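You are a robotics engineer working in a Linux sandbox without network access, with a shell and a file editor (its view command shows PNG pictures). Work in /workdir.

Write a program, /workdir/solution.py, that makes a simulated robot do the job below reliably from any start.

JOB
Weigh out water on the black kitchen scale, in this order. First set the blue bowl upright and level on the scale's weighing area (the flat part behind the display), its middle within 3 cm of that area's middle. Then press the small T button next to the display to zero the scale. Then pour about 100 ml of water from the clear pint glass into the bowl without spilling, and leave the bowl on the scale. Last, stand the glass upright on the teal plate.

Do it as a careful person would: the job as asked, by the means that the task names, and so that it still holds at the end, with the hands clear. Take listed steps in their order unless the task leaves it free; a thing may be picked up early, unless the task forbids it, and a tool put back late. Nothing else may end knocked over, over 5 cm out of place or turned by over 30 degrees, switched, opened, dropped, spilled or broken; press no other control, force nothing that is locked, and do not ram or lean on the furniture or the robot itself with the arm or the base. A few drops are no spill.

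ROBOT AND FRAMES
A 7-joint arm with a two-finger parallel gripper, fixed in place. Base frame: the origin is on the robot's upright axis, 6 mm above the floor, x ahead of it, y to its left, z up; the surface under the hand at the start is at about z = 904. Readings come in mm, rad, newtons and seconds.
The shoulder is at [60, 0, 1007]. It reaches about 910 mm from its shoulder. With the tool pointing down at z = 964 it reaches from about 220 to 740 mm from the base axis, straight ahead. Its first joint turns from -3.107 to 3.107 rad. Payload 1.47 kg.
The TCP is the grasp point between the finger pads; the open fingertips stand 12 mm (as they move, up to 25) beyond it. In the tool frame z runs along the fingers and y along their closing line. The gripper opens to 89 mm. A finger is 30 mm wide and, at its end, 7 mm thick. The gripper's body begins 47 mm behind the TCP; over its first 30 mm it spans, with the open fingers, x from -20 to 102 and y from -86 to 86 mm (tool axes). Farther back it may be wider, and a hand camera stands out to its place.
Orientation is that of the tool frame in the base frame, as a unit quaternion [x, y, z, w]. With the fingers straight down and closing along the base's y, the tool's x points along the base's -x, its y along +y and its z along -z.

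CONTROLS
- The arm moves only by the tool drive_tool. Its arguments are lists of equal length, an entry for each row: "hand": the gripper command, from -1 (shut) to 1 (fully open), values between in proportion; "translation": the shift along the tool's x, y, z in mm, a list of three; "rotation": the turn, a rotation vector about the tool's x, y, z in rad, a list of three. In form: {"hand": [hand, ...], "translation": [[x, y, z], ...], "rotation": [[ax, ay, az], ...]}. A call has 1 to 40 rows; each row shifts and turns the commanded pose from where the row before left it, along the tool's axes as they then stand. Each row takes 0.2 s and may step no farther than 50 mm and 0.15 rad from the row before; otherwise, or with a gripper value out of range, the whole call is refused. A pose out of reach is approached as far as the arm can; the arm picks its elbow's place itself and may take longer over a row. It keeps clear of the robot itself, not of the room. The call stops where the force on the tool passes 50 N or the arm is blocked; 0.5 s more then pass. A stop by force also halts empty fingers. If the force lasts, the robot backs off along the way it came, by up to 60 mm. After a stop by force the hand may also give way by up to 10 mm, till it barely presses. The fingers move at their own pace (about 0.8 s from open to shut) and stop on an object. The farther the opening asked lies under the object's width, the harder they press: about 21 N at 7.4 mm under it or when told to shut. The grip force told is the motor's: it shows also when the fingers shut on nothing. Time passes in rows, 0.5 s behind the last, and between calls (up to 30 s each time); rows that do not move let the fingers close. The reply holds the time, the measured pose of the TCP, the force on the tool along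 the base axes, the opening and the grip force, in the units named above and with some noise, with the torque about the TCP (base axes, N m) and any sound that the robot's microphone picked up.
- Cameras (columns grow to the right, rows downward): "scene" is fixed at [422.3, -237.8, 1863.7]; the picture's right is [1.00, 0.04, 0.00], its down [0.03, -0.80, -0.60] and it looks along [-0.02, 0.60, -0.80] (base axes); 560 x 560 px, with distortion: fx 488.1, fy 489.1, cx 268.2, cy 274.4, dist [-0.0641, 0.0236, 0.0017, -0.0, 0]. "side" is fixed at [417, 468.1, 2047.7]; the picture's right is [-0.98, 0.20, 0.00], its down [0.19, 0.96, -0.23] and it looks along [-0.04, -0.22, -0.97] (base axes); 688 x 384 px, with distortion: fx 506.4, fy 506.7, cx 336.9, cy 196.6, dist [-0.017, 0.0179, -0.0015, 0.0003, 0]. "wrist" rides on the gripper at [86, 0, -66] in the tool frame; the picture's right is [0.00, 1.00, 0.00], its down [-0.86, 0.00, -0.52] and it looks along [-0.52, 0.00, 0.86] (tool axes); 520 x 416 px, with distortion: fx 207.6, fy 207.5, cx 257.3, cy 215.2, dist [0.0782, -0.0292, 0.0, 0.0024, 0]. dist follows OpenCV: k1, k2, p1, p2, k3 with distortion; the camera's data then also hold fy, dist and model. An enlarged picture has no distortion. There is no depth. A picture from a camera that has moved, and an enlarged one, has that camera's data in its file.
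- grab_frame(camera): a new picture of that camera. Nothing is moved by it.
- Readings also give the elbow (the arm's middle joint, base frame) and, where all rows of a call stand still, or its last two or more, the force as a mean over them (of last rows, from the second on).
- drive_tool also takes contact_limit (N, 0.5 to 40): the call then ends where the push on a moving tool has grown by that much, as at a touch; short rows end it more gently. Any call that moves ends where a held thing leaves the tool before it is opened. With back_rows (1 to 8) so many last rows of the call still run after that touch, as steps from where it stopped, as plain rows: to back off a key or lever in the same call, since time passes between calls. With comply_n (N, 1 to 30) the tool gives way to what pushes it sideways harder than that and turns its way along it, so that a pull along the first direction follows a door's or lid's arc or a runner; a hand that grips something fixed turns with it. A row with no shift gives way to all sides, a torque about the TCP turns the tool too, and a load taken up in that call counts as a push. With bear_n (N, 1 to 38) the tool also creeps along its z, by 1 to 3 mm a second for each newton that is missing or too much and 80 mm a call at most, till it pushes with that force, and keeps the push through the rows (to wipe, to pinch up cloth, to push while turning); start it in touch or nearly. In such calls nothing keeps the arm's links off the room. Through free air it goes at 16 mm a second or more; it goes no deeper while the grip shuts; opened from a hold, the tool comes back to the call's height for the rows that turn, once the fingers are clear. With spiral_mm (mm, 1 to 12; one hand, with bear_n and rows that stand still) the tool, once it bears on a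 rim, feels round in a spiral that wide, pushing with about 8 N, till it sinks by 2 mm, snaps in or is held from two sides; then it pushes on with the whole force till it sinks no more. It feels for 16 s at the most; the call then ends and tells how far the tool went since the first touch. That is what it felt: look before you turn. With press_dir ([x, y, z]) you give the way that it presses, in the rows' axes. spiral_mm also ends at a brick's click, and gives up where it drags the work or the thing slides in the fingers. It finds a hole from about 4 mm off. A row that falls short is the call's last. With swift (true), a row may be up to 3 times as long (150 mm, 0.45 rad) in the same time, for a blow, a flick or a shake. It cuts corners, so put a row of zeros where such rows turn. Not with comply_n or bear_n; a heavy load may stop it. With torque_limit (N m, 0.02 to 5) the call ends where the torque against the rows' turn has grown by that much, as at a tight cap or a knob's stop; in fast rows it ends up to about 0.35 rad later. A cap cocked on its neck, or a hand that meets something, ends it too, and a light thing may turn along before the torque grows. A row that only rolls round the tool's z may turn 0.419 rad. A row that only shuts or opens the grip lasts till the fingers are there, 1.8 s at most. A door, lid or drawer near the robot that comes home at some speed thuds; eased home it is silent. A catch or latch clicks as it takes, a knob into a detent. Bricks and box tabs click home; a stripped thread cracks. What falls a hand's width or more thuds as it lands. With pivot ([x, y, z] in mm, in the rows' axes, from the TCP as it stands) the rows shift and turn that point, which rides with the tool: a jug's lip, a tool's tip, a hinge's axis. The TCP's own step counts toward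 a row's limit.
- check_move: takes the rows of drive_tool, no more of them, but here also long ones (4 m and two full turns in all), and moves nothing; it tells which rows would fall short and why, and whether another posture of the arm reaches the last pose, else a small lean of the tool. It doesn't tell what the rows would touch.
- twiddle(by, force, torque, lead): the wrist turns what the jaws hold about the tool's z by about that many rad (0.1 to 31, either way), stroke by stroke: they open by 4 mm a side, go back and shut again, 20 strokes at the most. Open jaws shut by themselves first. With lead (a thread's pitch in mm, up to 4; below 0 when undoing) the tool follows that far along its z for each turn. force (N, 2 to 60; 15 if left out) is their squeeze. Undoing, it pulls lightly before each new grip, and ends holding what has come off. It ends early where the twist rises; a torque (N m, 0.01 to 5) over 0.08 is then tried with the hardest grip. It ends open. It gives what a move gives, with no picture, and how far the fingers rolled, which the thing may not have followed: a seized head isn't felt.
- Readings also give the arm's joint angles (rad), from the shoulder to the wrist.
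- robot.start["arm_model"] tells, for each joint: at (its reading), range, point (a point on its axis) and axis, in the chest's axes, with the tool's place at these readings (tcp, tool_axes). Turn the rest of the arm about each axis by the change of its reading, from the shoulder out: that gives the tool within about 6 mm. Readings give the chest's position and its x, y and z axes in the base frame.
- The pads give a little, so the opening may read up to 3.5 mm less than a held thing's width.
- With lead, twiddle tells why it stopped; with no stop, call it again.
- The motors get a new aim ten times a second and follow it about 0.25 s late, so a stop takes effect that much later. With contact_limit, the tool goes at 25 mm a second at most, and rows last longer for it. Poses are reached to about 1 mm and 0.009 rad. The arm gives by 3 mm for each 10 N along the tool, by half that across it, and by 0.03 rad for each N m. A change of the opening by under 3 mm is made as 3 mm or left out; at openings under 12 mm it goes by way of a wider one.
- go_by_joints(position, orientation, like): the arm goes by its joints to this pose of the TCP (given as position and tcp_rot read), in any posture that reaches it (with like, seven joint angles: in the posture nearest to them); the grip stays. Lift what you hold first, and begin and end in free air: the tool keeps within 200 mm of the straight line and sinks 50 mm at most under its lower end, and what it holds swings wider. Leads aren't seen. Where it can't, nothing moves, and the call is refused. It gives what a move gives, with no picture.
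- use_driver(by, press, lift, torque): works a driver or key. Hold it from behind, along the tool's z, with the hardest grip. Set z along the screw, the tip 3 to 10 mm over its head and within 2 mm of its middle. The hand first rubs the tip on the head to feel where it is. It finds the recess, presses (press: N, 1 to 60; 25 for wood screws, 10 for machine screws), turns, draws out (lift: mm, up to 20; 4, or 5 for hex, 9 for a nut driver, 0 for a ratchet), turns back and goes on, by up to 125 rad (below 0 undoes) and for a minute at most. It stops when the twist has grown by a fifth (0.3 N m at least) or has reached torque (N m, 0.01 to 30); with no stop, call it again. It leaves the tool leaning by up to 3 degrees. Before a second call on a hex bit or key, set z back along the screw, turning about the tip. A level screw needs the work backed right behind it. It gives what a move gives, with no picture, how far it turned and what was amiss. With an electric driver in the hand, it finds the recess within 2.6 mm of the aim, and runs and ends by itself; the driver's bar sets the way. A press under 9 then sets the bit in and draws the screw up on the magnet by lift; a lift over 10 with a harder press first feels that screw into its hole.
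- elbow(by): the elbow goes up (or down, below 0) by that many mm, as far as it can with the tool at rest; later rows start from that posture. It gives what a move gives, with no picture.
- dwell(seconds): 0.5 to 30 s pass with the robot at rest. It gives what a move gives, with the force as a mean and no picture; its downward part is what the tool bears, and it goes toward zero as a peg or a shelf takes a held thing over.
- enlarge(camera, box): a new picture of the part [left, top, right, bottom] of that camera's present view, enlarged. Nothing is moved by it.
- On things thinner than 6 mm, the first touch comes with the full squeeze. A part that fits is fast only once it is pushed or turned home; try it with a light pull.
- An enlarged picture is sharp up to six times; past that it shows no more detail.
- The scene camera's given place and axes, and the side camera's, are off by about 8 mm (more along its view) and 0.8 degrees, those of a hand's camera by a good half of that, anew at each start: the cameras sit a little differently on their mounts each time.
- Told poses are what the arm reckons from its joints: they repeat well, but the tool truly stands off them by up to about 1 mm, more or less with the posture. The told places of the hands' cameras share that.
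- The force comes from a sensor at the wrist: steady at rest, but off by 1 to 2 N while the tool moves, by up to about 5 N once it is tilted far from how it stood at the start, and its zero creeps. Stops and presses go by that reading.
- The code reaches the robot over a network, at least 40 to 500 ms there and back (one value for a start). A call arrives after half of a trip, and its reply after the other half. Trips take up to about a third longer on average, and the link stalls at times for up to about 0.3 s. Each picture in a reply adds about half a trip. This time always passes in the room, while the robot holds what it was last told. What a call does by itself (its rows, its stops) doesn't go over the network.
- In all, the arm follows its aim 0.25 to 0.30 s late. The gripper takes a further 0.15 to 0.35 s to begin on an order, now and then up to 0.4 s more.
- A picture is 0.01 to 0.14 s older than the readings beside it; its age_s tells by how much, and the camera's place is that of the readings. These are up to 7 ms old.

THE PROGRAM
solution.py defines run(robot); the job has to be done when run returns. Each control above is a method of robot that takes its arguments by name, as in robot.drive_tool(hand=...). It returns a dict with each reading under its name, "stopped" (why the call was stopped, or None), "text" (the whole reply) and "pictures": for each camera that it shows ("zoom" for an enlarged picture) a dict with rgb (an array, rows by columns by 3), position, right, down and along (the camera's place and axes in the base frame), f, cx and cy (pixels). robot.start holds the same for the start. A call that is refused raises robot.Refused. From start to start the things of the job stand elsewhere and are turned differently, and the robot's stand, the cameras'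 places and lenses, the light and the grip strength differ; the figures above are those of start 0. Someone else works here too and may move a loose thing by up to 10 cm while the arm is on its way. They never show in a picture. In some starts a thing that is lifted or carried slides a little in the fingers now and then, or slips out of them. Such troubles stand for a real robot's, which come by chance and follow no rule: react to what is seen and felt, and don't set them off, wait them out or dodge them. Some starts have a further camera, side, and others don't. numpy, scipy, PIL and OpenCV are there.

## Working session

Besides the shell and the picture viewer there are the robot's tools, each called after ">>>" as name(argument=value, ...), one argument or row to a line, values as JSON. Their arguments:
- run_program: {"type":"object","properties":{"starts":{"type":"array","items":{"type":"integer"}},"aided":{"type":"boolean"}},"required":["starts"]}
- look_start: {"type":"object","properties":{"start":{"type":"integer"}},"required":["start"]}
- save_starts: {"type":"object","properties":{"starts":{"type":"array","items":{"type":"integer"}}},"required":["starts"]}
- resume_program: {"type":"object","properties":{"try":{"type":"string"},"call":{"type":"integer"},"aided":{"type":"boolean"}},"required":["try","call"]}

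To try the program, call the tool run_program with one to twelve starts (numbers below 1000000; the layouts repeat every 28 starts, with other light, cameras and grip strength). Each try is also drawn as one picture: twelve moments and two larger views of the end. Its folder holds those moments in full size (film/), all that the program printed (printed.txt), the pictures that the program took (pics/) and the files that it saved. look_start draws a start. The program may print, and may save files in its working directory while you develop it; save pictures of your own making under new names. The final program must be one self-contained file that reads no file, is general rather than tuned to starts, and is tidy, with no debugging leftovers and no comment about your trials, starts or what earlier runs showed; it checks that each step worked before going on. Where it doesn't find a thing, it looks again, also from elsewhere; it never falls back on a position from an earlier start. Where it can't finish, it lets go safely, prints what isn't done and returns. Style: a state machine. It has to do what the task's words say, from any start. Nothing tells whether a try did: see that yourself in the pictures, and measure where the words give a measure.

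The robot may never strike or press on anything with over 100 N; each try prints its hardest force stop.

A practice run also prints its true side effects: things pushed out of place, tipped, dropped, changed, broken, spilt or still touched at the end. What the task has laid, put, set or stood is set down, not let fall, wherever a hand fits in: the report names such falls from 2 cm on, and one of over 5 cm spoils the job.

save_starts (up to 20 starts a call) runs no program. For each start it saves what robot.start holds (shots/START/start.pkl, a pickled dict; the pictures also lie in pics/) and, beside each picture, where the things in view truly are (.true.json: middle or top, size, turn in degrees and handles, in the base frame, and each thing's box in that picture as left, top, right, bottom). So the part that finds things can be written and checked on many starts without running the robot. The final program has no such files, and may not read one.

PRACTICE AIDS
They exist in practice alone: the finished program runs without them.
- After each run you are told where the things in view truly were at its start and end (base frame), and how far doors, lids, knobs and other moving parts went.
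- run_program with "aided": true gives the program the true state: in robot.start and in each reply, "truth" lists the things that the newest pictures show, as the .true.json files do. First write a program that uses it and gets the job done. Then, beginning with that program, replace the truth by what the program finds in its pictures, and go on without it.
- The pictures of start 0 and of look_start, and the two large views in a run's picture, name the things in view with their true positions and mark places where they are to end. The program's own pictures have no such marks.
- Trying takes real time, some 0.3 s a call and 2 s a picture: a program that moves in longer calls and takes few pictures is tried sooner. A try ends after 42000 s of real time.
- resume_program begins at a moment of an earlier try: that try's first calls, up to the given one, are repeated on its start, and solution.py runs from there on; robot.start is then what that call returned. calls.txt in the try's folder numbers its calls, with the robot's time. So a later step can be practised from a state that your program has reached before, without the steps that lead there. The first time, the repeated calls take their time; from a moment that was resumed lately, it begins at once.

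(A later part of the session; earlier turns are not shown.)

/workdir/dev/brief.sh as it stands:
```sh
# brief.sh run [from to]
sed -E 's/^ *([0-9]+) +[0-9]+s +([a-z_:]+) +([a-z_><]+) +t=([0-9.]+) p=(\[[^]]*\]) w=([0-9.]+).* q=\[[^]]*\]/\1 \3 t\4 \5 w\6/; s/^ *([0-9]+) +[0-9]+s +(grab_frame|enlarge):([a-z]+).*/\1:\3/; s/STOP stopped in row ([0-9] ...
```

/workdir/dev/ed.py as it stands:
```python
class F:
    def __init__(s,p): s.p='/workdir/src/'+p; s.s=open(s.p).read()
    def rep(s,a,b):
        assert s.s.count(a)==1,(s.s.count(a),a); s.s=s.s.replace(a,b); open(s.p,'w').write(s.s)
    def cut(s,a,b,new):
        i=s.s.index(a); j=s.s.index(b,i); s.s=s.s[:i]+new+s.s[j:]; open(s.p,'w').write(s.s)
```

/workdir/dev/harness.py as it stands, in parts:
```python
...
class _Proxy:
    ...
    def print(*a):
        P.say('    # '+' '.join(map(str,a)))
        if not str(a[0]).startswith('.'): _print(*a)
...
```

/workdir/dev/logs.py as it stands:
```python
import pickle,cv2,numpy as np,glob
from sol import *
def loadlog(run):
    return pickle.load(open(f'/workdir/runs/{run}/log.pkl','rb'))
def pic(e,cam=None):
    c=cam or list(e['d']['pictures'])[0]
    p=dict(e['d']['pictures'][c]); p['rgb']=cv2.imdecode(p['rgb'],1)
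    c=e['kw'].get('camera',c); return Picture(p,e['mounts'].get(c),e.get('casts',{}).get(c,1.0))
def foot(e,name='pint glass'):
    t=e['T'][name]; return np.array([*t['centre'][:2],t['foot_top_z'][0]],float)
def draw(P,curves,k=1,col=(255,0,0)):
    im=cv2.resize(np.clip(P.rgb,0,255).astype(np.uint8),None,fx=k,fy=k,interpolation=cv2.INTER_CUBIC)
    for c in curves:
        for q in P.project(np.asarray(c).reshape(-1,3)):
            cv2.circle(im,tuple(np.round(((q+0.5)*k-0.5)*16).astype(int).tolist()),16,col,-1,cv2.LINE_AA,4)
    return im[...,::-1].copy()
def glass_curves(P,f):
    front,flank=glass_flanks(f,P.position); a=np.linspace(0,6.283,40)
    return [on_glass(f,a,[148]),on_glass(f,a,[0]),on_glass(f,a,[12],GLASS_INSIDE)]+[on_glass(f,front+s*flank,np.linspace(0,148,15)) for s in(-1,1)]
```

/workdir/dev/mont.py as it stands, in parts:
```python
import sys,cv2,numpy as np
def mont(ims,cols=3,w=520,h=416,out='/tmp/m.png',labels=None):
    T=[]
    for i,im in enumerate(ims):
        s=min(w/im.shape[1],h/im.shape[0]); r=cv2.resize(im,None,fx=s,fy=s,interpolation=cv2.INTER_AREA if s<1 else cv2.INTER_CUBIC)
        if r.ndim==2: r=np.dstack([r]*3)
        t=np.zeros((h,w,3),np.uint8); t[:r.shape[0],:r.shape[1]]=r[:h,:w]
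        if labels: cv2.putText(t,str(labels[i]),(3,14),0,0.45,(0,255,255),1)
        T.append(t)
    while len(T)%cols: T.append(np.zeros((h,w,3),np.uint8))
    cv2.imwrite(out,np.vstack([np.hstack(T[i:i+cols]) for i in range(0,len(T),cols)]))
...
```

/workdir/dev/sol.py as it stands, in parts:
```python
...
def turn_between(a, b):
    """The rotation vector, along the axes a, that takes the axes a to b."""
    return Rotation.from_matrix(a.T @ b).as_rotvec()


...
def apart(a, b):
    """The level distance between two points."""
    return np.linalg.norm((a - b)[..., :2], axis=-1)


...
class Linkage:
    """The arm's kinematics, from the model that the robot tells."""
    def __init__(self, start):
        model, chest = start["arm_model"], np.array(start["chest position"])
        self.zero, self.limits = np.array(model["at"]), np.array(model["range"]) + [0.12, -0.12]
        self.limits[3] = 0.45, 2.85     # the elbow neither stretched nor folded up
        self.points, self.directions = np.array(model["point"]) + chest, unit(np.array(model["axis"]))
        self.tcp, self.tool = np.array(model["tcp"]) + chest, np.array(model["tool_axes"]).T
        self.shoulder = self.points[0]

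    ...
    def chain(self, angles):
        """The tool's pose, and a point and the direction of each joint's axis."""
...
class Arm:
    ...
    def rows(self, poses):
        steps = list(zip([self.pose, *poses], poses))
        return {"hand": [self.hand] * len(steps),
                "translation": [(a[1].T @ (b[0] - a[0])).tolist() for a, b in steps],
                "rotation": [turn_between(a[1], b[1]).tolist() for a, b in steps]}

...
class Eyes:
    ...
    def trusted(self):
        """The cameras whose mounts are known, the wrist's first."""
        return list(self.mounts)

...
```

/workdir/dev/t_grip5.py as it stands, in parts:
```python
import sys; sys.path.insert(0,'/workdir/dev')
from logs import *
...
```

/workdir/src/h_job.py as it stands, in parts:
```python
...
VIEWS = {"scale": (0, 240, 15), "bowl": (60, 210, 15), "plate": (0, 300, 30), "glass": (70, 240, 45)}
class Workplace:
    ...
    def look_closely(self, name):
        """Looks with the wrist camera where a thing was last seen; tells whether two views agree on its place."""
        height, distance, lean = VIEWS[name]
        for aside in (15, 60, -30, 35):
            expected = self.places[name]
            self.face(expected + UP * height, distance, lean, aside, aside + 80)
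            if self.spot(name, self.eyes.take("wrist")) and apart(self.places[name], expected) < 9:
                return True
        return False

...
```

>>> run_program(
  starts=[14,154,132,29,116,140,141,142,143,144,145,146],
  aided=true,
)

```text
start 14: the program ran to its end; ended at 311 s after 172 calls; force stops 0; side effects: none; picture: runs/026_start14/film.png
truly, at the start (base frame, mm): prep bowl middle [322.0, 417.0, 943.0], turned -38.0 degrees; kitchen scale pan top [518.0, 345.0, 925.0], turned -43.0 degrees; kitchen scale tare button middle [488.0, 231.0, 926.0], slid to -0.0 (shut 0.0, open 2.0); pint glass middle [651.0, 91.0, 981.0], turned 1.0 degrees; side plate middle [683.0, 560.0, 917.0], turned 105.0 degrees; kitchen scale middle [506.0, 331.0, 916.0], turned -43.0 degrees
truly, at the end (base frame, mm): prep bowl middle [525.0, 343.0, 961.0], turned -53.0 degrees; kitchen scale pan top [518.0, 345.0, 925.0], turned -43.0 degrees; kitchen scale tare button middle [488.0, 231.0, 926.0], slid to -0.0 (shut 0.0, open 2.0); pint glass middle [676.0, 566.0, 987.0], turned -11.0 degrees; side plate middle [683.0, 560.0, 917.0], turned 105.0 degrees; kitchen scale middle [506.0, 332.0, 916.0], turned -43.0 degrees
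truly, parts that move: kitchen scale tare button slides from 0 (shut) to 2 (open) mm: -0 at the start, -0 to 1.1 on the way, -0 at the end
variant NOT_FOUND=1
water 213.6
The scale shows 101 g.
The scale shows 101 g.
[ WARN:0@1163.206] global loadsave.cpp:1063 imwrite_ Unsupported depth image for selected encoder is fallbacked to CV_8U.
real 1163 s

start 154: the program ran to its end; ended at 789 s after 653 calls; force stops 0; side effects: none; picture: runs/026_start154/film.png
truly, at the start (base frame, mm): prep bowl middle [514.0, 267.0, 937.0], turned -83.0 degrees; kitchen scale pan top [603.0, 77.0, 919.0], turned -88.0 degrees; kitchen scale tare button middle [501.0, 18.0, 920.0], slid to -0.0 (shut 0.0, open 2.0); pint glass middle [517.0, -196.0, 975.0], turned -44.0 degrees; side plate middle [871.0, 112.0, 911.0], turned 60.0 degrees
truly, at the end (base frame, mm): prep bowl middle [514.0, 267.0, 937.0], turned -83.0 degrees; kitchen scale pan top [603.0, 77.0, 919.0], turned -88.0 degrees; kitchen scale tare button middle [501.0, 18.0, 920.0], slid to -0.0 (shut 0.0, open 2.0); pint glass middle [517.0, -196.0, 975.0], turned -44.0 degrees; side plate middle [871.0, 112.0, 911.0], turned 60.0 degrees; kitchen scale middle [585.0, 77.0, 910.0], turned -88.0 degrees
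truly, parts that move: kitchen scale tare button slides from 0 (shut) to 2 (open) mm: -0 at the start, -0 to -0 on the way, -0 at the end
variant NO_SIDE=1
Trouble: the scale is not to be seen upright anywhere.
Trouble: the scale is not to be seen upright anywhere.
Trouble: the scale is not to be seen upright anywhere.
Trouble: the scale is not to be seen upright anywhere.
Trouble: the scale is not to be seen upright anywhere.
Trouble: the scale is not to be seen upright anywhere.
Trouble: the scale is not to be seen upright anywhere.
Trouble: the scale is not to be seen upright anywhere.
Trouble: the scale is not to be seen upright anywhere.
Trouble: the scale is not to be seen upright anywhere.
Not done: set the bowl on the scale.
Not done: zero the scale.
Not done: pour about 100 ml into the bowl.
Not done: stand the glass on the plate.
[ WARN:0@1280.439] global loadsave.cpp:1063 imwrite_ Unsupported depth image for selected encoder is fallbacked to CV_8U.
real 1280 s

start 132: the program ran to its end; ended at 246 s after 135 calls; force stops 0; side effects: none; picture: runs/026_start132/film.png
truly, at the start (base frame, mm): prep bowl middle [151.0, 675.0, 942.0], turned -178.0 degrees; kitchen scale pan top [335.0, 545.0, 924.0], turned -48.0 degrees; kitchen scale tare button middle [295.0, 435.0, 925.0], slid to -0.0 (shut 0.0, open 2.0); pint glass middle [526.0, 233.0, 980.0], turned 72.0 degrees; side plate middle [664.0, 517.0, 916.0], turned -36.0 degrees
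truly, at the end (base frame, mm): prep bowl middle [338.0, 544.0, 960.0], turned 159.0 degrees; kitchen scale pan top [335.0, 546.0, 924.0], turned -48.0 degrees; kitchen scale tare button middle [295.0, 435.0, 925.0], slid to -0.0 (shut 0.0, open 2.0); pint glass middle [663.0, 516.0, 986.0], turned 63.0 degrees; side plate middle [664.0, 517.0, 916.0], turned -36.0 degrees; kitchen scale middle [322.0, 534.0, 915.0], turned -48.0 degrees
truly, parts that move: kitchen scale tare button slides from 0 (shut) to 2 (open) mm: -0 at the start, -0 to 0.9 on the way, -0 at the end; soap dispenser pump slides from 0 (shut) to 13 (open) mm: -0 at the start, -0 to -0 on the way, -0 at the end
variant NOT_FOUND=1
water 213.3
The scale shows 101 g.
The scale shows 101 g.
[ WARN:0@1012.221] global loadsave.cpp:1063 imwrite_ Unsupported depth image for selected encoder is fallbacked to CV_8U.
real 1012 s

start 29: the program ran to its end; ended at 227 s after 152 calls; force stops 0; side effects: none; picture: runs/026_start29/film.png
truly, at the start (base frame, mm): prep bowl middle [91.0, 657.0, 941.0], turned -148.0 degrees; kitchen scale pan top [290.0, 561.0, 923.0], turned -49.0 degrees; kitchen scale tare button middle [248.0, 451.0, 924.0], slid to -0.0 (shut 0.0, open 2.0); pint glass middle [480.0, 196.0, 979.0], turned -109.0 degrees; side plate middle [504.0, 640.0, 915.0], turned 35.0 degrees; kitchen scale middle [277.0, 549.0, 914.0], turned -49.0 degrees
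truly, at the end (base frame, mm): prep bowl middle [290.0, 562.0, 959.0], turned -167.0 degrees; kitchen scale pan top [290.0, 561.0, 923.0], turned -49.0 degrees; kitchen scale tare button middle [248.0, 451.0, 924.0], slid to -0.0 (shut 0.0, open 2.0); pint glass middle [505.0, 637.0, 985.0], turned -86.0 degrees; side plate middle [504.0, 640.0, 915.0], turned 35.0 degrees; kitchen scale middle [277.0, 549.0, 914.0], turned -49.0 degrees
truly, parts that move: kitchen scale tare button slides from 0 (shut) to 2 (open) mm: -0 at the start, -0 to 1.3 on the way, -0 at the end; soap dispenser pump slides from 0 (shut) to 13 (open) mm: -0 at the start, -0 to -0 on the way, -0 at the end
variant NO_SIDE=1
Trouble: the hand fell short of its aim.
Trouble: the hand fell short of its aim.
water 212.9
The scale shows 96 g.
The scale shows 96 g.
[ WARN:0@983.464] global loadsave.cpp:1063 imwrite_ Unsupported depth image for selected encoder is fallbacked to CV_8U.
real 983 s

start 116: the program ran to its end; ended at 280 s after 171 calls; force stops 0; side effects: none; picture: runs/026_start116/film.png
truly, at the start (base frame, mm): prep bowl middle [744.0, 155.0, 942.0], turned 144.0 degrees; kitchen scale pan top [673.0, -39.0, 925.0], turned -129.0 degrees; kitchen scale tare button middle [557.0, -16.0, 926.0], slid to -0.0 (shut 0.0, open 2.0); pint glass middle [460.0, -264.0, 981.0], turned -43.0 degrees; side plate middle [748.0, -431.0, 916.0], turned -157.0 degrees
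truly, at the end (base frame, mm): prep bowl middle [673.0, -43.0, 960.0], turned 124.0 degrees; kitchen scale pan top [673.0, -39.0, 925.0], turned -129.0 degrees; kitchen scale tare button middle [557.0, -16.0, 926.0], slid to -0.0 (shut 0.0, open 2.0); pint glass middle [749.0, -430.0, 987.0], turned -83.0 degrees; side plate middle [748.0, -431.0, 916.0], turned -157.0 degrees; kitchen scale middle [659.0, -27.0, 916.0], turned -129.0 degrees
truly, parts that move: kitchen scale tare button slides from 0 (shut) to 2 (open) mm: -0 at the start, -0 to 0.9 on the way, -0 at the end; soap dispenser pump slides from 0 (shut) to 13 (open) mm: -0 at the start, -0 to -0 on the way, -0 at the end
variant FORCE_STEEP=1
water 214.0
The scale shows 103 g.
The scale shows 103 g.
[ WARN:0@1111.386] global loadsave.cpp:1063 imwrite_ Unsupported depth image for selected encoder is fallbacked to CV_8U.
real 1111 s

start 140: the program ran to its end; ended at 318 s after 184 calls; force stops 0; side effects: none; picture: runs/026_start140/film.png
truly, at the start (base frame, mm): prep bowl middle [161.0, 530.0, 945.0], turned -59.0 degrees; kitchen scale pan top [337.0, 433.0, 928.0], turned -45.0 degrees; kitchen scale tare button middle [303.0, 321.0, 929.0], slid to -0.0 (shut 0.0, open 2.0); pint glass middle [367.0, 234.0, 984.0], turned 154.0 degrees; side plate middle [712.0, 303.0, 920.0], turned -120.0 degrees; kitchen scale middle [325.0, 420.0, 919.0], turned -45.0 degrees
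truly, at the end (base frame, mm): prep bowl middle [336.0, 435.0, 963.0], turned -79.0 degrees; kitchen scale pan top [337.0, 433.0, 928.0], turned -45.0 degrees; kitchen scale tare button middle [303.0, 321.0, 929.0], slid to -0.0 (shut 0.0, open 2.0); pint glass middle [712.0, 303.0, 990.0], turned 118.0 degrees; side plate middle [712.0, 303.0, 920.0], turned -120.0 degrees; kitchen scale middle [325.0, 420.0, 919.0], turned -45.0 degrees
truly, parts that move: kitchen scale tare button slides from 0 (shut) to 2 (open) mm: -0 at the start, -0 to 1.1 on the way, -0 at the end
variant NO_SIDE=1
water 218.1
Trouble: the glass has shifted in the fingers.
The scale shows 98 g.
The scale shows 98 g.
[ WARN:0@1056.505] global loadsave.cpp:1063 imwrite_ Unsupported depth image for selected encoder is fallbacked to CV_8U.
real 1056 s

start 141: the program ran to its end; ended at 248 s after 171 calls; force stops 0; side effects: none; picture: runs/026_start141/film.png
truly, at the start (base frame, mm): prep bowl middle [91.0, 657.0, 939.0], turned -148.0 degrees; kitchen scale pan top [290.0, 561.0, 922.0], turned -49.0 degrees; kitchen scale tare button middle [248.0, 451.0, 923.0], slid to -0.0 (shut 0.0, open 2.0); pint glass middle [480.0, 196.0, 978.0], turned -109.0 degrees; side plate middle [504.0, 640.0, 914.0], turned 35.0 degrees
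truly, at the end (base frame, mm): prep bowl middle [289.0, 562.0, 957.0], turned -166.0 degrees; kitchen scale pan top [290.0, 561.0, 922.0], turned -49.0 degrees; kitchen scale tare button middle [248.0, 451.0, 923.0], slid to -0.0 (shut 0.0, open 2.0); pint glass middle [502.0, 640.0, 984.0], turned -103.0 degrees; side plate middle [504.0, 640.0, 914.0], turned 35.0 degrees; kitchen scale middle [277.0, 549.0, 913.0], turned -49.0 degrees
truly, parts that move: kitchen scale tare button slides from 0 (shut) to 2 (open) mm: -0 at the start, -0 to 0.7 on the way, -0 at the end; soap dispenser pump slides from 0 (shut) to 13 (open) mm: -0 at the start, -0 to -0 on the way, -0 at the end
variant FORCE_STEEP=1
water 212.5
The scale shows 102 g.
The scale shows 102 g.
[ WARN:0@1058.227] global loadsave.cpp:1063 imwrite_ Unsupported depth image for selected encoder is fallbacked to CV_8U.
real 1058 s

start 142: the program ran to its end; ended at 280 s after 205 calls; force stops 0; side effects: none; picture: runs/026_start142/film.png
truly, at the start (base frame, mm): prep bowl middle [247.0, 459.0, 941.0], turned 130.0 degrees; kitchen scale pan top [434.0, 342.0, 923.0], turned -50.0 degrees; kitchen scale tare button middle [390.0, 233.0, 924.0], slid to -0.0 (shut 0.0, open 2.0); pint glass middle [581.0, 237.0, 979.0], turned 68.0 degrees; side plate middle [696.0, 509.0, 915.0], turned 26.0 degrees
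truly, at the end (base frame, mm): prep bowl middle [436.0, 343.0, 959.0], turned 112.0 degrees; kitchen scale pan top [434.0, 343.0, 923.0], turned -50.0 degrees; kitchen scale tare button middle [390.0, 233.0, 924.0], slid to -0.0 (shut 0.0, open 2.0); pint glass middle [695.0, 505.0, 985.0], turned 65.0 degrees; side plate middle [696.0, 509.0, 915.0], turned 26.0 degrees; kitchen scale middle [420.0, 331.0, 914.0], turned -50.0 degrees
truly, parts that move: kitchen scale tare button slides from 0 (shut) to 2 (open) mm: -0 at the start, -0 to 1.4 on the way, -0 at the end
variant NO_SIDE=1
Trouble: the bowl has been moved.
water 215.9
The scale shows 69 g.
The scale shows 102 g.
The scale shows 102 g.
[ WARN:0@1222.555] global loadsave.cpp:1063 imwrite_ Unsupported depth image for selected encoder is fallbacked to CV_8U.
real 1222 s

start 143: the program ran to its end; ended at 246 s after 171 calls; force stops 0; side effects: none; picture: runs/026_start143/film.png
truly, at the start (base frame, mm): prep bowl middle [461.0, -483.0, 950.0], turned -76.0 degrees; kitchen scale pan top [242.0, -516.0, 932.0], turned 176.0 degrees; kitchen scale tare button middle [194.0, -408.0, 933.0], slid to -0.0 (shut 0.0, open 2.0); pint glass middle [30.0, -521.0, 988.0], turned 61.0 degrees; side plate middle [-17.0, -799.0, 924.0], turned 15.0 degrees; kitchen scale middle [243.0, -498.0, 923.0], turned 176.0 degrees
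truly, at the end (base frame, mm): prep bowl middle [250.0, -514.0, 968.0], turned -89.0 degrees; kitchen scale pan top [242.0, -516.0, 932.0], turned 176.0 degrees; kitchen scale tare button middle [194.0, -408.0, 933.0], slid to -0.0 (shut 0.0, open 2.0); pint glass middle [-16.0, -799.0, 994.0], turned 36.0 degrees; side plate middle [-17.0, -799.0, 924.0], turned 15.0 degrees; kitchen scale middle [243.0, -498.0, 923.0], turned 176.0 degrees
truly, parts that move: kitchen scale tare button slides from 0 (shut) to 2 (open) mm: -0 at the start, -0 to 1.4 on the way, -0 at the end; soap dispenser pump slides from 0 (shut) to 13 (open) mm: -0 at the start, -0 to -0 on the way, -0 at the end
variant FORCE_STEEP=1
water 213.3
The scale shows 103 g.
The scale shows 103 g.
[ WARN:0@968.507] global loadsave.cpp:1063 imwrite_ Unsupported depth image for selected encoder is fallbacked to CV_8U.
real 968 s

start 144: the program ran to its end; ended at 727 s after 597 calls; force stops 0; side effects: none; picture: runs/026_start144/film.png
truly, at the start (base frame, mm): prep bowl middle [481.0, 492.0, 939.0], turned -171.0 degrees; kitchen scale pan top [568.0, 304.0, 921.0], turned -84.0 degrees; kitchen scale tare button middle [470.0, 239.0, 922.0], slid to -0.0 (shut 0.0, open 2.0); pint glass middle [577.0, -5.0, 977.0], turned 2.0 degrees; side plate middle [899.0, 80.0, 913.0], turned -112.0 degrees
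truly, at the end (base frame, mm): prep bowl middle [481.0, 492.0, 939.0], turned -171.0 degrees; kitchen scale pan top [568.0, 304.0, 921.0], turned -84.0 degrees; kitchen scale tare button middle [470.0, 239.0, 922.0], slid to -0.0 (shut 0.0, open 2.0); pint glass middle [577.0, -5.0, 977.0], turned 2.0 degrees; side plate middle [899.0, 80.0, 913.0], turned -112.0 degrees; kitchen scale middle [550.0, 303.0, 912.0], turned -84.0 degrees
truly, parts that move: kitchen scale tare button slides from 0 (shut) to 2 (open) mm: -0 at the start, -0 to -0 on the way, -0 at the end
variant NO_SIDE=1
Trouble: the scale is not to be seen upright anywhere.
Trouble: the scale is not to be seen upright anywhere.
Trouble: the scale is not to be seen upright anywhere.
Trouble: the scale is not to be seen upright anywhere.
Trouble: the scale is not to be seen upright anywhere.
Trouble: the scale is not to be seen upright anywhere.
Trouble: the scale is not to be seen upright anywhere.
Trouble: the scale is not to be seen upright anywhere.
Trouble: the scale is not to be seen upright anywhere.
Trouble: the scale is not to be seen upright anywhere.
Not done: set the bowl on the scale.
Not done: zero the scale.
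Not done: pour about 100 ml into the bowl.
Not done: stand the glass on the plate.
[ WARN:0@1198.210] global loadsave.cpp:1063 imwrite_ Unsupported depth image for selected encoder is fallbacked to CV_8U.
real 1198 s

start 145: the program ran to its end; ended at 236 s after 136 calls; force stops 0; side effects: none; picture: runs/026_start145/film.png
truly, at the start (base frame, mm): prep bowl middle [529.0, 408.0, 943.0], turned -94.0 degrees; kitchen scale pan top [570.0, 170.0, 926.0], turned -90.0 degrees; kitchen scale tare button middle [466.0, 114.0, 927.0], slid to -0.0 (shut 0.0, open 2.0); pint glass middle [627.0, -200.0, 982.0], turned 179.0 degrees; side plate middle [851.0, -137.0, 917.0], turned -115.0 degrees
truly, at the end (base frame, mm): prep bowl middle [569.0, 175.0, 961.0], turned -109.0 degrees; kitchen scale pan top [570.0, 170.0, 926.0], turned -90.0 degrees; kitchen scale tare button middle [466.0, 114.0, 927.0], slid to -0.0 (shut 0.0, open 2.0); pint glass middle [849.0, -137.0, 988.0], turned -168.0 degrees; side plate middle [851.0, -137.0, 917.0], turned -115.0 degrees; kitchen scale middle [552.0, 170.0, 917.0], turned -90.0 degrees
truly, parts that move: kitchen scale tare button slides from 0 (shut) to 2 (open) mm: -0 at the start, -0 to 1.1 on the way, -0 at the end; soap dispenser pump slides from 0 (shut) to 13 (open) mm: -0 at the start, -0 to -0 on the way, -0 at the end
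variant NOT_FOUND=1
water 214.7
The scale shows 100 g.
The scale shows 100 g.
[ WARN:0@1031.053] global loadsave.cpp:1063 imwrite_ Unsupported depth image for selected encoder is fallbacked to CV_8U.
real 1031 s

start 146: the program ran to its end; ended at 182 s after 135 calls; force stops 0; side effects: none; picture: runs/026_start146/film.png
truly, at the start (base frame, mm): prep bowl middle [562.0, -451.0, 951.0], turned -156.0 degrees; kitchen scale pan top [323.0, -564.0, 933.0], turned 178.0 degrees; kitchen scale tare button middle [271.0, -459.0, 934.0], slid to -0.0 (shut 0.0, open 2.0); pint glass middle [170.0, -416.0, 989.0], turned -65.0 degrees; side plate middle [51.0, -796.0, 925.0], turned -38.0 degrees
truly, at the end (base frame, mm): prep bowl middle [320.0, -567.0, 968.0], turned 177.0 degrees; kitchen scale pan top [323.0, -564.0, 933.0], turned 178.0 degrees; kitchen scale tare button middle [271.0, -459.0, 934.0], slid to -0.0 (shut 0.0, open 2.0); pint glass middle [52.0, -794.0, 995.0], turned -106.0 degrees; side plate middle [51.0, -796.0, 925.0], turned -38.0 degrees; kitchen scale middle [324.0, -546.0, 924.0], turned 178.0 degrees
truly, parts that move: kitchen scale tare button slides from 0 (shut) to 2 (open) mm: -0 at the start, -0 to 1 on the way, -0 at the end; soap dispenser pump slides from 0 (shut) to 13 (open) mm: -0 at the start, -0 to -0 on the way, -0 at the end
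variant NOT_FOUND=1
water 215.5
The scale shows 97 g.
The scale shows 97 g.
[ WARN:0@940.157] global loadsave.cpp:1063 imwrite_ Unsupported depth image for selected encoder is fallbacked to CV_8U.
real 940 s
```

```bash
cd /workdir; sh dev/brief.sh 026_start154 0 30 | cut -c1-200; sh dev/brief.sh 026_start144 0 30 | cut -c1-200; python3 - <<'E'
import sys; sys.path.insert(0,'/workdir/dev')
from logs import *
ims=[]
for r in ('026_start154','026_start144'):
    L=loadlog(r); n=0
    for i in range(1,30):
        if L[i]['name']=='grab_frame' and n<6:
            n+=1; im=cv2.resize(np.clip(pic(L[i]).rgb,0,255).astype(np.uint8)[...,::-1],(520,416)); cv2.putText(im,r[4:]+' '+str(i),(5,20),0,0.7,(0,255,255),2); ims.append(im)
cv2.imwrite('/tmp/m.png',np.vstack([np.hstack(ims[i:i+3]) for i in range(0,len(ims),3)]))
E
```

```text
 0 0s start: t=0.0 p=[355, -242, 1247] w=88.8/0.1 F=[0.0, 0.0, 0.0] q=[-0.4, -0.2, -0.2, 1.4, -0.0, 1.9, 2.5] 1:scene 2:wrist  # .spot scale True [-2.4 -1.7 7. ]  # .rough scale True [-2.4 -1.7 7. ]
3 calibrate>locate>look_closely>face>travel_over t6.0 [491, 49, 1157] w88.8 4:wrist  # .spot scale True [-12.2 -8.9 7. ]
5 calibrate>locate>look_closely>face>travel_over t8.1 [515, 8, 1158] w88.8 6:wrist  # .spot scale True [ -3.4 -14.9 7. ]
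7 calibrate>locate>look_closely>face>travel_over t11.3 [490, 84, 1158] w88.8 8:wrist  # .spot scale True [-13.8 2.7 7. ]
9 calibrate>locate>look_closely>face>travel_over t14.1 [493, 35, 1158] w88.8 10:wrist  # .spot scale True [ -8.9 -12. 7. ]
11 calibrate>locate>face>travel_over t15.8 [439, 0, 1255] w88.8 12:scene 13:wrist  # .spot scale True [-2.4 -1.7 7. ]  # .rough scale True [-2.4 -1.7 7. ]
14 calibrate>locate>look_closely>face>travel_over t17.4 [491, 49, 1157] w88.8 15:wrist  # .spot scale True [-12.2 -9.1 7. ]
16 calibrate>locate>look_closely>face>travel_over t19.5 [516, 8, 1158] w88.8 17:wrist  # .spot scale True [ -3.3 -15.1 7. ]
18 calibrate>locate>look_closely>face>travel_over t22.8 [490, 84, 1158] w88.8 19:wrist  # .spot scale True [-13.9 2.3 7. ]
20 calibrate>locate>look_closely>face>travel_over t25.5 [492, 34, 1158] w88.8 21:wrist  # .spot scale True [ -8.8 -12.4 7. ]
22 calibrate>locate>face>travel_over t28.4 [418, -217, 1254] w88.8 23:scene 24:wrist  # .spot scale True [-2.4 -1.7 7. ]  # .rough scale True [-2.4 -1.7 7. ]
25 calibrate>locate>look_closely>face>travel_over t31.0 [492, 49, 1158] w88.8 26:wrist  # .spot scale True [-12. -9.4 7. ]
27 calibrate>locate>look_closely>face>travel_over t33.1 [516, 8, 1158] w88.8 28:wrist  # .spot scale True [ -3.3 -15.1 7. ]
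29 calibrate>locate>look_closely>face>travel_over t36.4 [491, 84, 1158] w88.8 30:wrist  # .spot scale True [-13.9 3. 7. ]

 0 0s start: t=0.0 p=[118, 298, 1293] w=88.8/0.1 F=[0.0, 0.0, 0.0] q=[1.4, -0.3, 0.0, 1.3, 0.0, 2.1, -1.8] 1:scene 2:wrist  # .spot scale True [-8.3 -9.7 5. ]  # .rough scale True [-8.3 -9.7 5. ]
3 calibrate>locate>look_closely>face>travel_over t3.1 [466, 244, 1159] w88.8 4:wrist  # .spot scale True [-7.1 12.8 5. ]
5 calibrate>locate>look_closely>face>travel_over t5.2 [514, 250, 1158] w88.8 6:wrist  # .spot scale True [-13. 3.5 5. ]
7 calibrate>locate>look_closely>face>travel_over t9.2 [441, 297, 1158] w88.8 8:wrist  # .spot scale True [ 2.9 13.9 5. ]
9 calibrate>locate>look_closely>face>travel_over t11.9 [497, 254, 1158] w88.8 10:wrist  # .spot scale True [-10.4 8.8 5. ]
11 calibrate>locate>face>travel_over t14.5 [440, 1, 1254] w88.8 12:scene 13:wrist  # .spot scale True [ -8.4 -10.1 5. ]  # .rough scale True [ -8.4 -10.1 5. ]
14 calibrate>locate>look_closely>face>travel_over t17.1 [466, 242, 1159] w88.8 15:wrist  # .spot scale True [-6.8 11.9 5. ]
16 calibrate>locate>look_closely>face>travel_over t20.1 [515, 249, 1158] w88.8 17:wrist  # .spot scale True [-13.6 3.3 5. ]
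18 calibrate>locate>look_closely>face>travel_over t23.5 [441, 297, 1158] w88.8 19:wrist  # .spot scale True [ 3. 13.9 5. ]
20 calibrate>locate>look_closely>face>travel_over t26.2 [497, 255, 1158] w88.8 21:wrist  # .spot scale True [-10.7 8.6 5. ]
22 calibrate>locate>face>travel_over t29.0 [418, -217, 1255] w88.8 23:scene 24:wrist  # .spot scale False False  # .spot scale False False  # .rough scale False False
25 calibrate>locate>face>travel_over t31.0 [228, -384, 1254] w88.8 26:scene 27:wrist  # .spot scale True [-8.3 -9.7 5. ]  # .rough scale True [-8.3 -9.7 5. ]
28 calibrate>locate>look_closely>face>travel_over t34.6 [467, 242, 1158] w88.8 29:wrist  # .spot scale True [-7. 12.5 5. ]
30 calibrate>locate>look_closely>face>travel_over t37.5 [514, 250, 1158] w88.8
```

View /tmp/m.png

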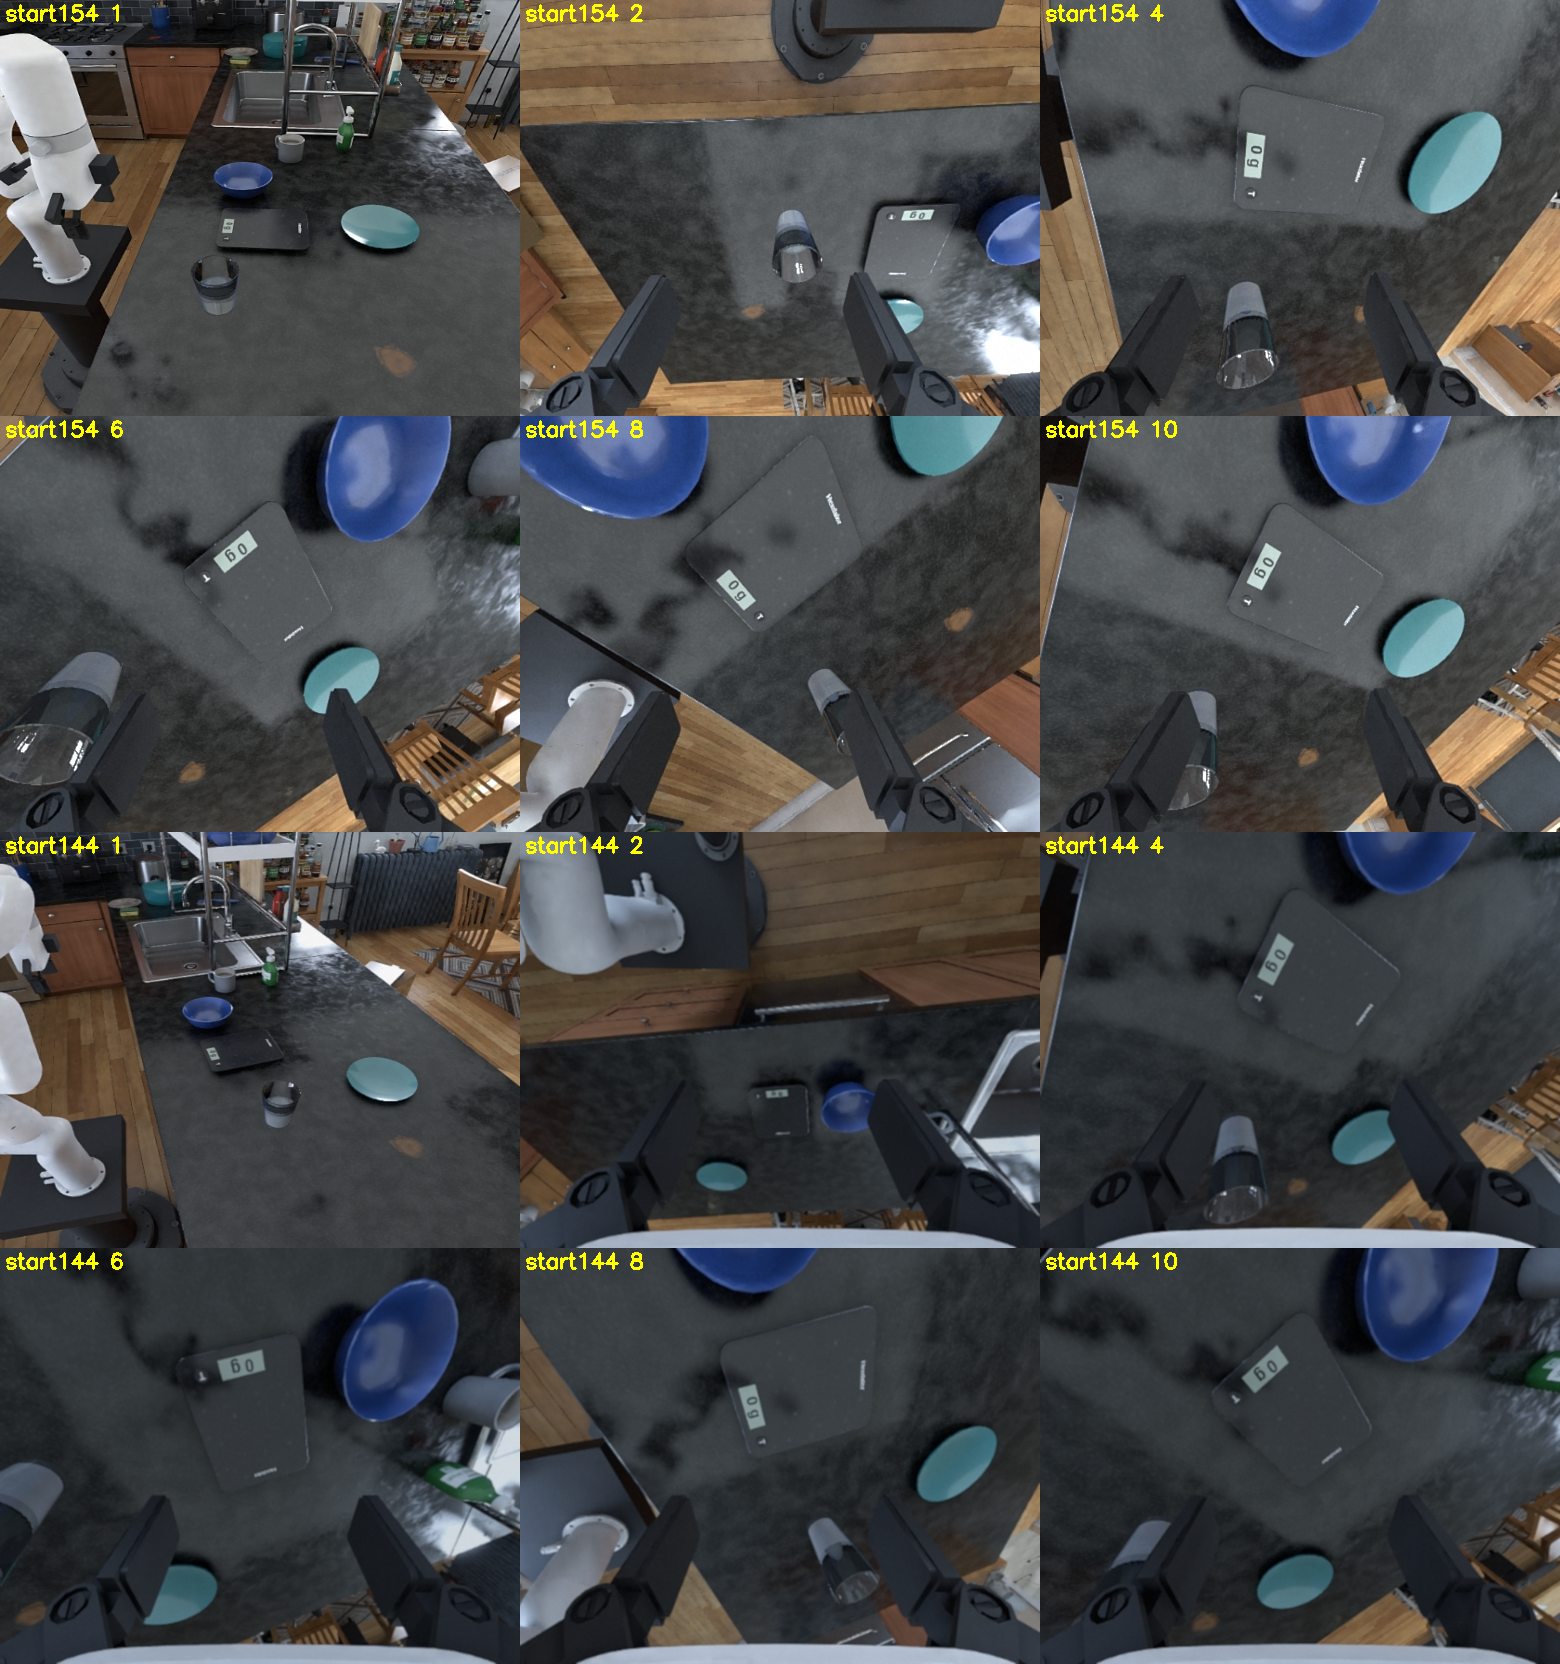

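```bash
cd /workdir; python3 - <<'E'
import sys; sys.path.insert(0,'dev')
from ed import F
f=F('h_job.py')
f.rep('''        height, distance, lean = VIEWS[name]
''','''        height, distance, lean = VIEWS[name]
        slack = 10 if self.eyes.trusted() else 45
''')
f.rep("apart(self.places[name], expected) < 9:","apart(self.places[name], expected) < slack:")
E
grep -n -B8 -A3 "fell short" runs/026_start29/log.txt | cut -c1-230; sh dev/brief.sh 026_start142 115 150 | cut -c1-220
```

```text
92- 65  168s go_by_joints: pick_glass>locate>look_closely>face>travel_over t=96.6 p=[348, 86, 1156] w=0.0/22.2 F=[0.0, -0.4, -0.3] q=[-0.1, -1.1, 0.0, 2.6, 0.6, 1.1, -2.3]
93- 66  169s grab_frame:wrist pick_glass>locate>look_closely
94-    # .spot glass True [-2.5 -0.5  1.8]
95- 67  173s go_by_joints: pick_glass>travel_over         t=99.1 p=[459, 92, 1157] w=0.0/22.0 F=[-0.2, 0.1, -0.1] q=[-0.4, -0.2, 0.0, 2.3, 1.4, 1.8, -2.1]
96- 68  176s drive_tool:  pick_glass                     t=101.5 p=[459, 92, 1157] w=88.3/0.0 F=[-0.25, 0.09, -0.07] q=[-0.4, -0.2, 0.0, 2.3, 1.4, 1.8, -2.1]
97- 69  178s grab_frame:wrist pick_glass>has_moved          
98-    # .spot glass True [ 1.5 -1.   1.8]
99- 70  181s drive_tool:  pick_glass                     t=104.0 p=[460, 93, 1091] w=88.3/0.0 F=[-0.1, 0.4, -0.4] q=[-0.4, -0.1, 0.0, 2.4, 1.4, 1.8, -2.3]
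100:    # Trouble: the hand fell short of its aim.
101- 71  183s drive_tool:  recover>rise                   t=105.5 p=[460, 93, 1157] w=88.3/0.0 F=[-0.4, -0.1, -0.2] q=[-0.4, -0.2, -0.0, 2.3, 1.4, 1.8, -2.1]
102:    # Trouble: the hand fell short of its aim.
103- 72  186s go_by_joints: check_bowl>locate>look_closely>face>travel_over t=107.5 p=[348, 86, 1156] w=88.3/0.0 F=[-0.2, -0.1, -0.3] q=[-0.1, -1.1, 0.0, 2.6, 0.6, 1.1, -2.3]
104- 73  187s grab_frame:wrist check_bowl>locate>look_closely
105-    # .spot glass True [-2.5 -1.5  1.8]
 115:scene  # .spot bowl True [-0.3 -3. 1.4] 116:wrist  # .grip 1.0 0.2
117 pour t149.9 [340, 326, 1070] w74.8 [glass [342, 323, 1073] tilt 39]
118 pour t156.0 [342, 327, 1069] w73.7 [glass [348, 323, 1076] tilt 32]
119 pour t158.6 [377, 334, 1100] w73.1 [glass [379, 328, 1108] tilt 2] 120:wrist  # .grip -2.9 1.3
121 weigh>reading_past_glass>carry t163.1 [512, 72, 1098] w72.8 [glass [509, 66, 1105] tilt 2] 122:wrist 123:wrist 124:scene 125:scene  # .reading 69  # The scale shows 69 g. 126:wrist  # .grip -3.2 1.3
127 weigh>put_back>carry t166.0 [515, 76, 1096] w72.8 [glass [512, 70, 1104] tilt 2]
128 weigh>put_back>carry t168.8 [584, 243, 1096] w72.5 [glass [583, 235, 1103] tilt 2] 129:wrist  # .grip -3.7 1.9
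130 weigh>put_back>carry t171.2 [584, 240, 1013] w72.5 [glass [583, 233, 1020] tilt 2] 131:wrist  # .grip -3.4 1.9
132 weigh>put_back>set_down t176.6 [584, 242, 973] w72.5 TOUCH [glass [583, 234, 980] tilt 2]
133 weigh>put_back>set_down>let_go t178.2 [584, 242, 973] w88.7 [glass [585, 236, 979] tilt 0]
134 weigh>put_back>set_down>let_go>back_off t180.7 [575, 142, 973] w88.7
135 pick_glass>locate>look_closely>face>travel_over>rise t182.7 [574, 143, 1157] w88.7
136 pick_glass>locate>look_closely>face>travel_over t185.2 [607, 387, 1166] w88.7 137:wrist  # .spot plate True [-0.5 -1.9 1.4]
138 pick_glass>locate>look_closely>face>travel_over t187.5 [452, 129, 1157] w88.7 139:wrist  # .spot glass True [-2. -1. 1.4]
140 pick_glass>travel_over t189.9 [564, 132, 1156] w88.7
141 pick_glass t191.1 [564, 132, 1157] w88.7 142:wrist  # .spot glass True [ 1.5 -1.5 1.4]
143 pick_glass t193.2 [563, 132, 1091] w88.7 144:wrist  # .spot glass True [ 1. -1. 1.4]
145 pick_glass t195.2 [563, 132, 1036] w88.7 146:wrist  # .spot glass True [ 0.5 -1.5 1.4]
147 pick_glass t197.1 [563, 132, 977] w88.7 148:wrist  # .spot glass True [0. 0.5 1.4]
149 pick_glass>close_in t199.7 [570, 158, 976] w88.7 150:wrist  # .spot glass True [ 1. -0.5 1.4]
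```

```bash
cd /workdir; python3 - <<'E'
import sys; sys.path.insert(0,'/workdir/dev')
from logs import *
np.set_printoptions(precision=3,suppress=True,linewidth=160)
L=loadlog('026_start29')
for i in (67,68,70,71,85,86,87,88,89,90):
    e=L[i]; d=e['d']
    if 'position' not in d: continue
    print(i,e['where'],d['text'][:400].replace('\n',' | '))
    if 'rotation' in e['kw']: print('  T',np.sum(e['kw']['translation'],0),'R',np.sum(e['kw']['rotation'],0))
    else: print('  ',e['kw'])
print(L[0]['d']['arm_model']['range'])
E
```

```text
67 pick_glass>travel_over time_s: 99.1 | position: [459.4, 91.6, 1157.2] | tcp_rot: [0.542, 0.455, 0.542, -0.455] | wrist_force: [-0.2, 0.1, -0.1] | torque: [0.01, 0.01, -0.04] | gripper_width: 0.0 | grasp_force: 22.0 | joint angles: [-0.45, -0.211, 0.003, 2.316, 1.429, 1.803, -2.119] | elbow: [51.1, 5.1, 1303.8] | chest position: [-0.0, -0.0, 1007.0] | chest axes: [[1.0, 0.0, 0.0], [0.0, 1.0, 0.0], [0.0, 0.0, 1.0]]
   {'position': [459.42344672047744, 92.06771190033268, 1156.7901062884107], 'orientation': [0.5413311487160994, 0.4549292114491091, 0.5413311487160994, -0.4549292114491091], 'like': [-0.4446069604021528, -0.20864896283908924, -0.0006071233547757434, 2.314465825500561, 1.4293524634192936, 1.8042502956737403, -2.1223732148538055]}
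68 pick_glass time_s: 101.5 | position: [459.1, 91.8, 1157.2] | tcp_rot: [0.542, 0.454, 0.542, -0.454] | wrist_force: [-0.3, 0.1, 0.0] | mean force: [-0.25, 0.09, -0.07] | torque: [-0.01, 0.0, -0.06] | gripper_width: 88.3 | grasp_force: 0.0 | joint angles: [-0.45, -0.213, 0.003, 2.316, 1.429, 1.803, -2.121] | elbow: [51.1, 5.1, 1303.8] | joints allow a turn about the tool's z of: [5.061, -0.873] | chest position: [-0.1, -0.0, 1007.0
  T [0. 0. 0.] R [0. 0. 0.]
70 pick_glass time_s: 104.0 | position: [459.6, 92.7, 1091.3] | tcp_rot: [0.304, 0.639, 0.304, -0.639] | wrist_force: [-0.1, 0.4, -0.4] | torque: [0.05, 0.0, -0.03] | gripper_width: 88.3 | grasp_force: 0.0 | joint angles: [-0.44, -0.101, 0.003, 2.375, 1.395, 1.777, -2.292] | elbow: [80.1, -8.9, 1303.9] | joints allow a turn about the tool's z of: [5.236, -0.698] | chest position: [-0.1, -0.0, 1007.0] | chest axes: [[1.0, 0.0, 0.0], 
  T [-65.41    0.272   0.32 ] R [0.003 0.    0.   ]
71 recover>rise time_s: 105.5 | position: [459.5, 92.9, 1157.2] | tcp_rot: [0.54, 0.456, 0.54, -0.456] | wrist_force: [-0.4, -0.1, -0.2] | torque: [0.03, 0.0, -0.07] | gripper_width: 88.3 | grasp_force: 0.0 | joint angles: [-0.435, -0.206, -0.007, 2.309, 1.426, 1.805, -2.122] | elbow: [51.9, 3.0, 1305.1] | joints allow a turn about the tool's z of: [5.061, -0.873] | chest position: [-0.1, -0.0, 1007.0] | chest axes: [[1.0, 0.0, 0.0], 
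  T [65.49  0.    0.  ] R [0. 0. 0.]
85 pick_glass>travel_over time_s: 122.0 | position: [459.6, 91.5, 1157.2] | tcp_rot: [0.542, 0.455, 0.541, -0.454] | wrist_force: [-0.1, -0.3, 0.2] | torque: [-0.04, 0.02, -0.04] | gripper_width: 88.3 | grasp_force: 0.0 | joint angles: [-0.459, -0.211, 0.012, 2.314, 1.429, 1.805, -2.119] | elbow: [51.1, 4.9, 1304.1] | chest position: [-0.0, -0.1, 1007.0] | chest axes: [[1.0, -0.0001, -0.0001], [0.0001, 1.0, 0.0], [0.0001, 0.0, 1.0]]
   {'position': [458.86934666476225, 91.57718138806392, 1156.7901062884107], 'orientation': [0.5414501105612192, 0.45478761831567427, 0.5414501105612192, -0.45478761831567427], 'like': [-0.44670693156263525, -0.21007810066806315, -0.0006107479808723807, 2.3158285267327736, 1.4285139498314978, 1.8056053530580956, -2.1225048502748893]}
86 pick_glass time_s: 123.3 | position: [459.4, 91.9, 1157.2] | tcp_rot: [0.542, 0.455, 0.541, -0.454] | wrist_force: [-0.3, 0.2, 0.0] | mean force: [-0.29, 0.18, 0.02] | torque: [-0.01, 0.01, -0.07] | gripper_width: 88.3 | grasp_force: 0.0 | joint angles: [-0.457, -0.213, 0.012, 2.314, 1.429, 1.803, -2.119] | elbow: [51.1, 4.9, 1304.1] | joints allow a turn about the tool's z of: [5.061, -0.873] | chest position: [-0.1, -0.0, 1007.
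  T [0. 0. 0.] R [0. 0. 0.]
88 pick_glass time_s: 125.9 | position: [458.3, 91.6, 1091.3] | tcp_rot: [0.542, 0.455, 0.542, -0.455] | wrist_force: [-0.1, 0.2, 0.0] | torque: [-0.01, 0.01, -0.04] | gripper_width: 88.3 | grasp_force: 0.0 | joint angles: [-0.45, -0.113, 0.009, 2.386, 1.395, 1.773, -2.29] | elbow: [76.9, -7.9, 1304.1] | joints allow a turn about the tool's z of: [5.236, -0.698] | chest position: [-0.1, -0.0, 1007.0] | chest axes: [[1.0, 0.0, 0.0], 
  T [-65.41   -0.474  -0.332] R [0.001 0.002 0.   ]
90 pick_glass time_s: 128.2 | position: [459.3, 91.9, 1036.6] | tcp_rot: [0.541, 0.453, 0.543, -0.456] | wrist_force: [-0.5, 0.1, -0.1] | torque: [0.01, 0.01, -0.09] | gripper_width: 88.3 | grasp_force: 0.0 | joint angles: [-0.443, 0.009, 0.007, 2.412, 1.377, 1.745, -2.436] | elbow: [110.1, -22.9, 1299.8] | joints allow a turn about the tool's z of: [5.411, -0.524] | chest position: [-0.1, -0.0, 1007.0] | chest axes: [[1.0, 0.0, 0.0
  T [-54.51    0.565   0.076] R [0.001 0.    0.   ]
[[-3.05433, 3.05433], [-2.02458, 2.05949], [-3.05433, 3.05433], [-0.05236, 3.15905], [-3.05433, 3.05433], [-1.65806, 3.10669], [-3.05433, 3.05433]]
```

```bash
cd /workdir; cat > /tmp/b.py <<'E'
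import sys; sys.path.insert(0,'/workdir/dev')
from logs import *
import os, multiprocessing as mp
def one(r):
    L=loadlog(r); out=[]
    if 'arm_model' not in L[0]['d']: return out
    K=Linkage(L[0]['d'])
    for i,e in enumerate(L):
        d=e['d']
        if 'tcp_rot' in d and e['name'] in('drive_tool','go_by_joints','start'):
            R=Rotation.from_quat(d['tcp_rot']).as_matrix(); p,A=K.chain(np.array(d['joint angles']))[0]
            out.append((np.linalg.norm(turn_between(R,A)),np.linalg.norm(p-d['position']),np.hypot(R[0,0],R[1,0]),r,i))
    return out
if __name__=='__main__':
    runs=[os.path.basename(os.path.dirname(r)) for r in glob.glob('/workdir/runs/0[12]*/log.pkl')]
    with mp.Pool(8) as p: R=sorted(sum(p.map(one,runs),[]))
    print(len(R)); 
    for x in R[-10:]: print(x)
    a=np.array([x[:3] for x in R]); print(np.percentile(a[:,:2],[50,90,99,99.9],axis=0)); print(np.histogram(a[:,2],[0,1e-6,1e-3,2e-3,4e-3,6e-3,8e-3,1e-2,2e-2,4e-2,.1]))
E
python3 /tmp/b.py; grep -l REFUSED runs/0[12]*/log.txt | wc -l; grep -h REFUSED runs/0[12]*/log.txt | cut -c1-150 | sort | uniq -c | sort -rn | head
```

```text
9141
(np.float64(0.00976385694635875), np.float64(0.9261363398102475), np.float64(1.0408340855860843e-17), '024_start42', 88)
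(np.float64(0.0100114059502141), np.float64(1.1252574455346522), np.float64(4.9873299934333204e-18), '023_start117', 118)
(np.float64(0.01079655881650853), np.float64(0.36041621249326167), np.float64(0.0), '023_start45', 20)
(np.float64(0.014215765998371047), np.float64(0.39543272089684794), np.float64(0.0), '021_start119', 299)
(np.float64(0.014380991006406049), np.float64(0.18357797105266102), np.float64(0.0), '023_start119', 43)
(np.float64(0.019448941261205624), np.float64(0.8614298970279395), np.float64(1.3688052427629493e-17), '023_start117', 27)
(np.float64(0.022137099495797743), np.float64(0.44975382030322864), np.float64(0.0), '023_start45', 114)
(np.float64(0.022203002929887212), np.float64(0.6840840833901328), np.float64(2.0816681711721685e-17), '023_start130', 6)
(np.float64(0.03037560344572343), np.float64(0.35346350533566545), np.float64(2.7755575615628914e-17), '023_start45', 163)
(np.float64(0.849591364237335), np.float64(0.48831477195324224), np.float64(0.0), '026_start29', 70)
[[0.00209021 0.57529652]
 [0.00355566 0.99183978]
 [0.00518858 1.42166302]
 [0.0096943  1.74835508]]
(array([2000,    0,  734,  618,  468,  146,   51,    5,    2,    0]), array([0.e+00, 1.e-06, 1.e-03, 2.e-03, 4.e-03, 6.e-03, 8.e-03, 1.e-02,
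       2.e-02, 4.e-02, 1.e-01]))
4
     22 REFUSED go_by_joints it found no way there; nothing moved
```

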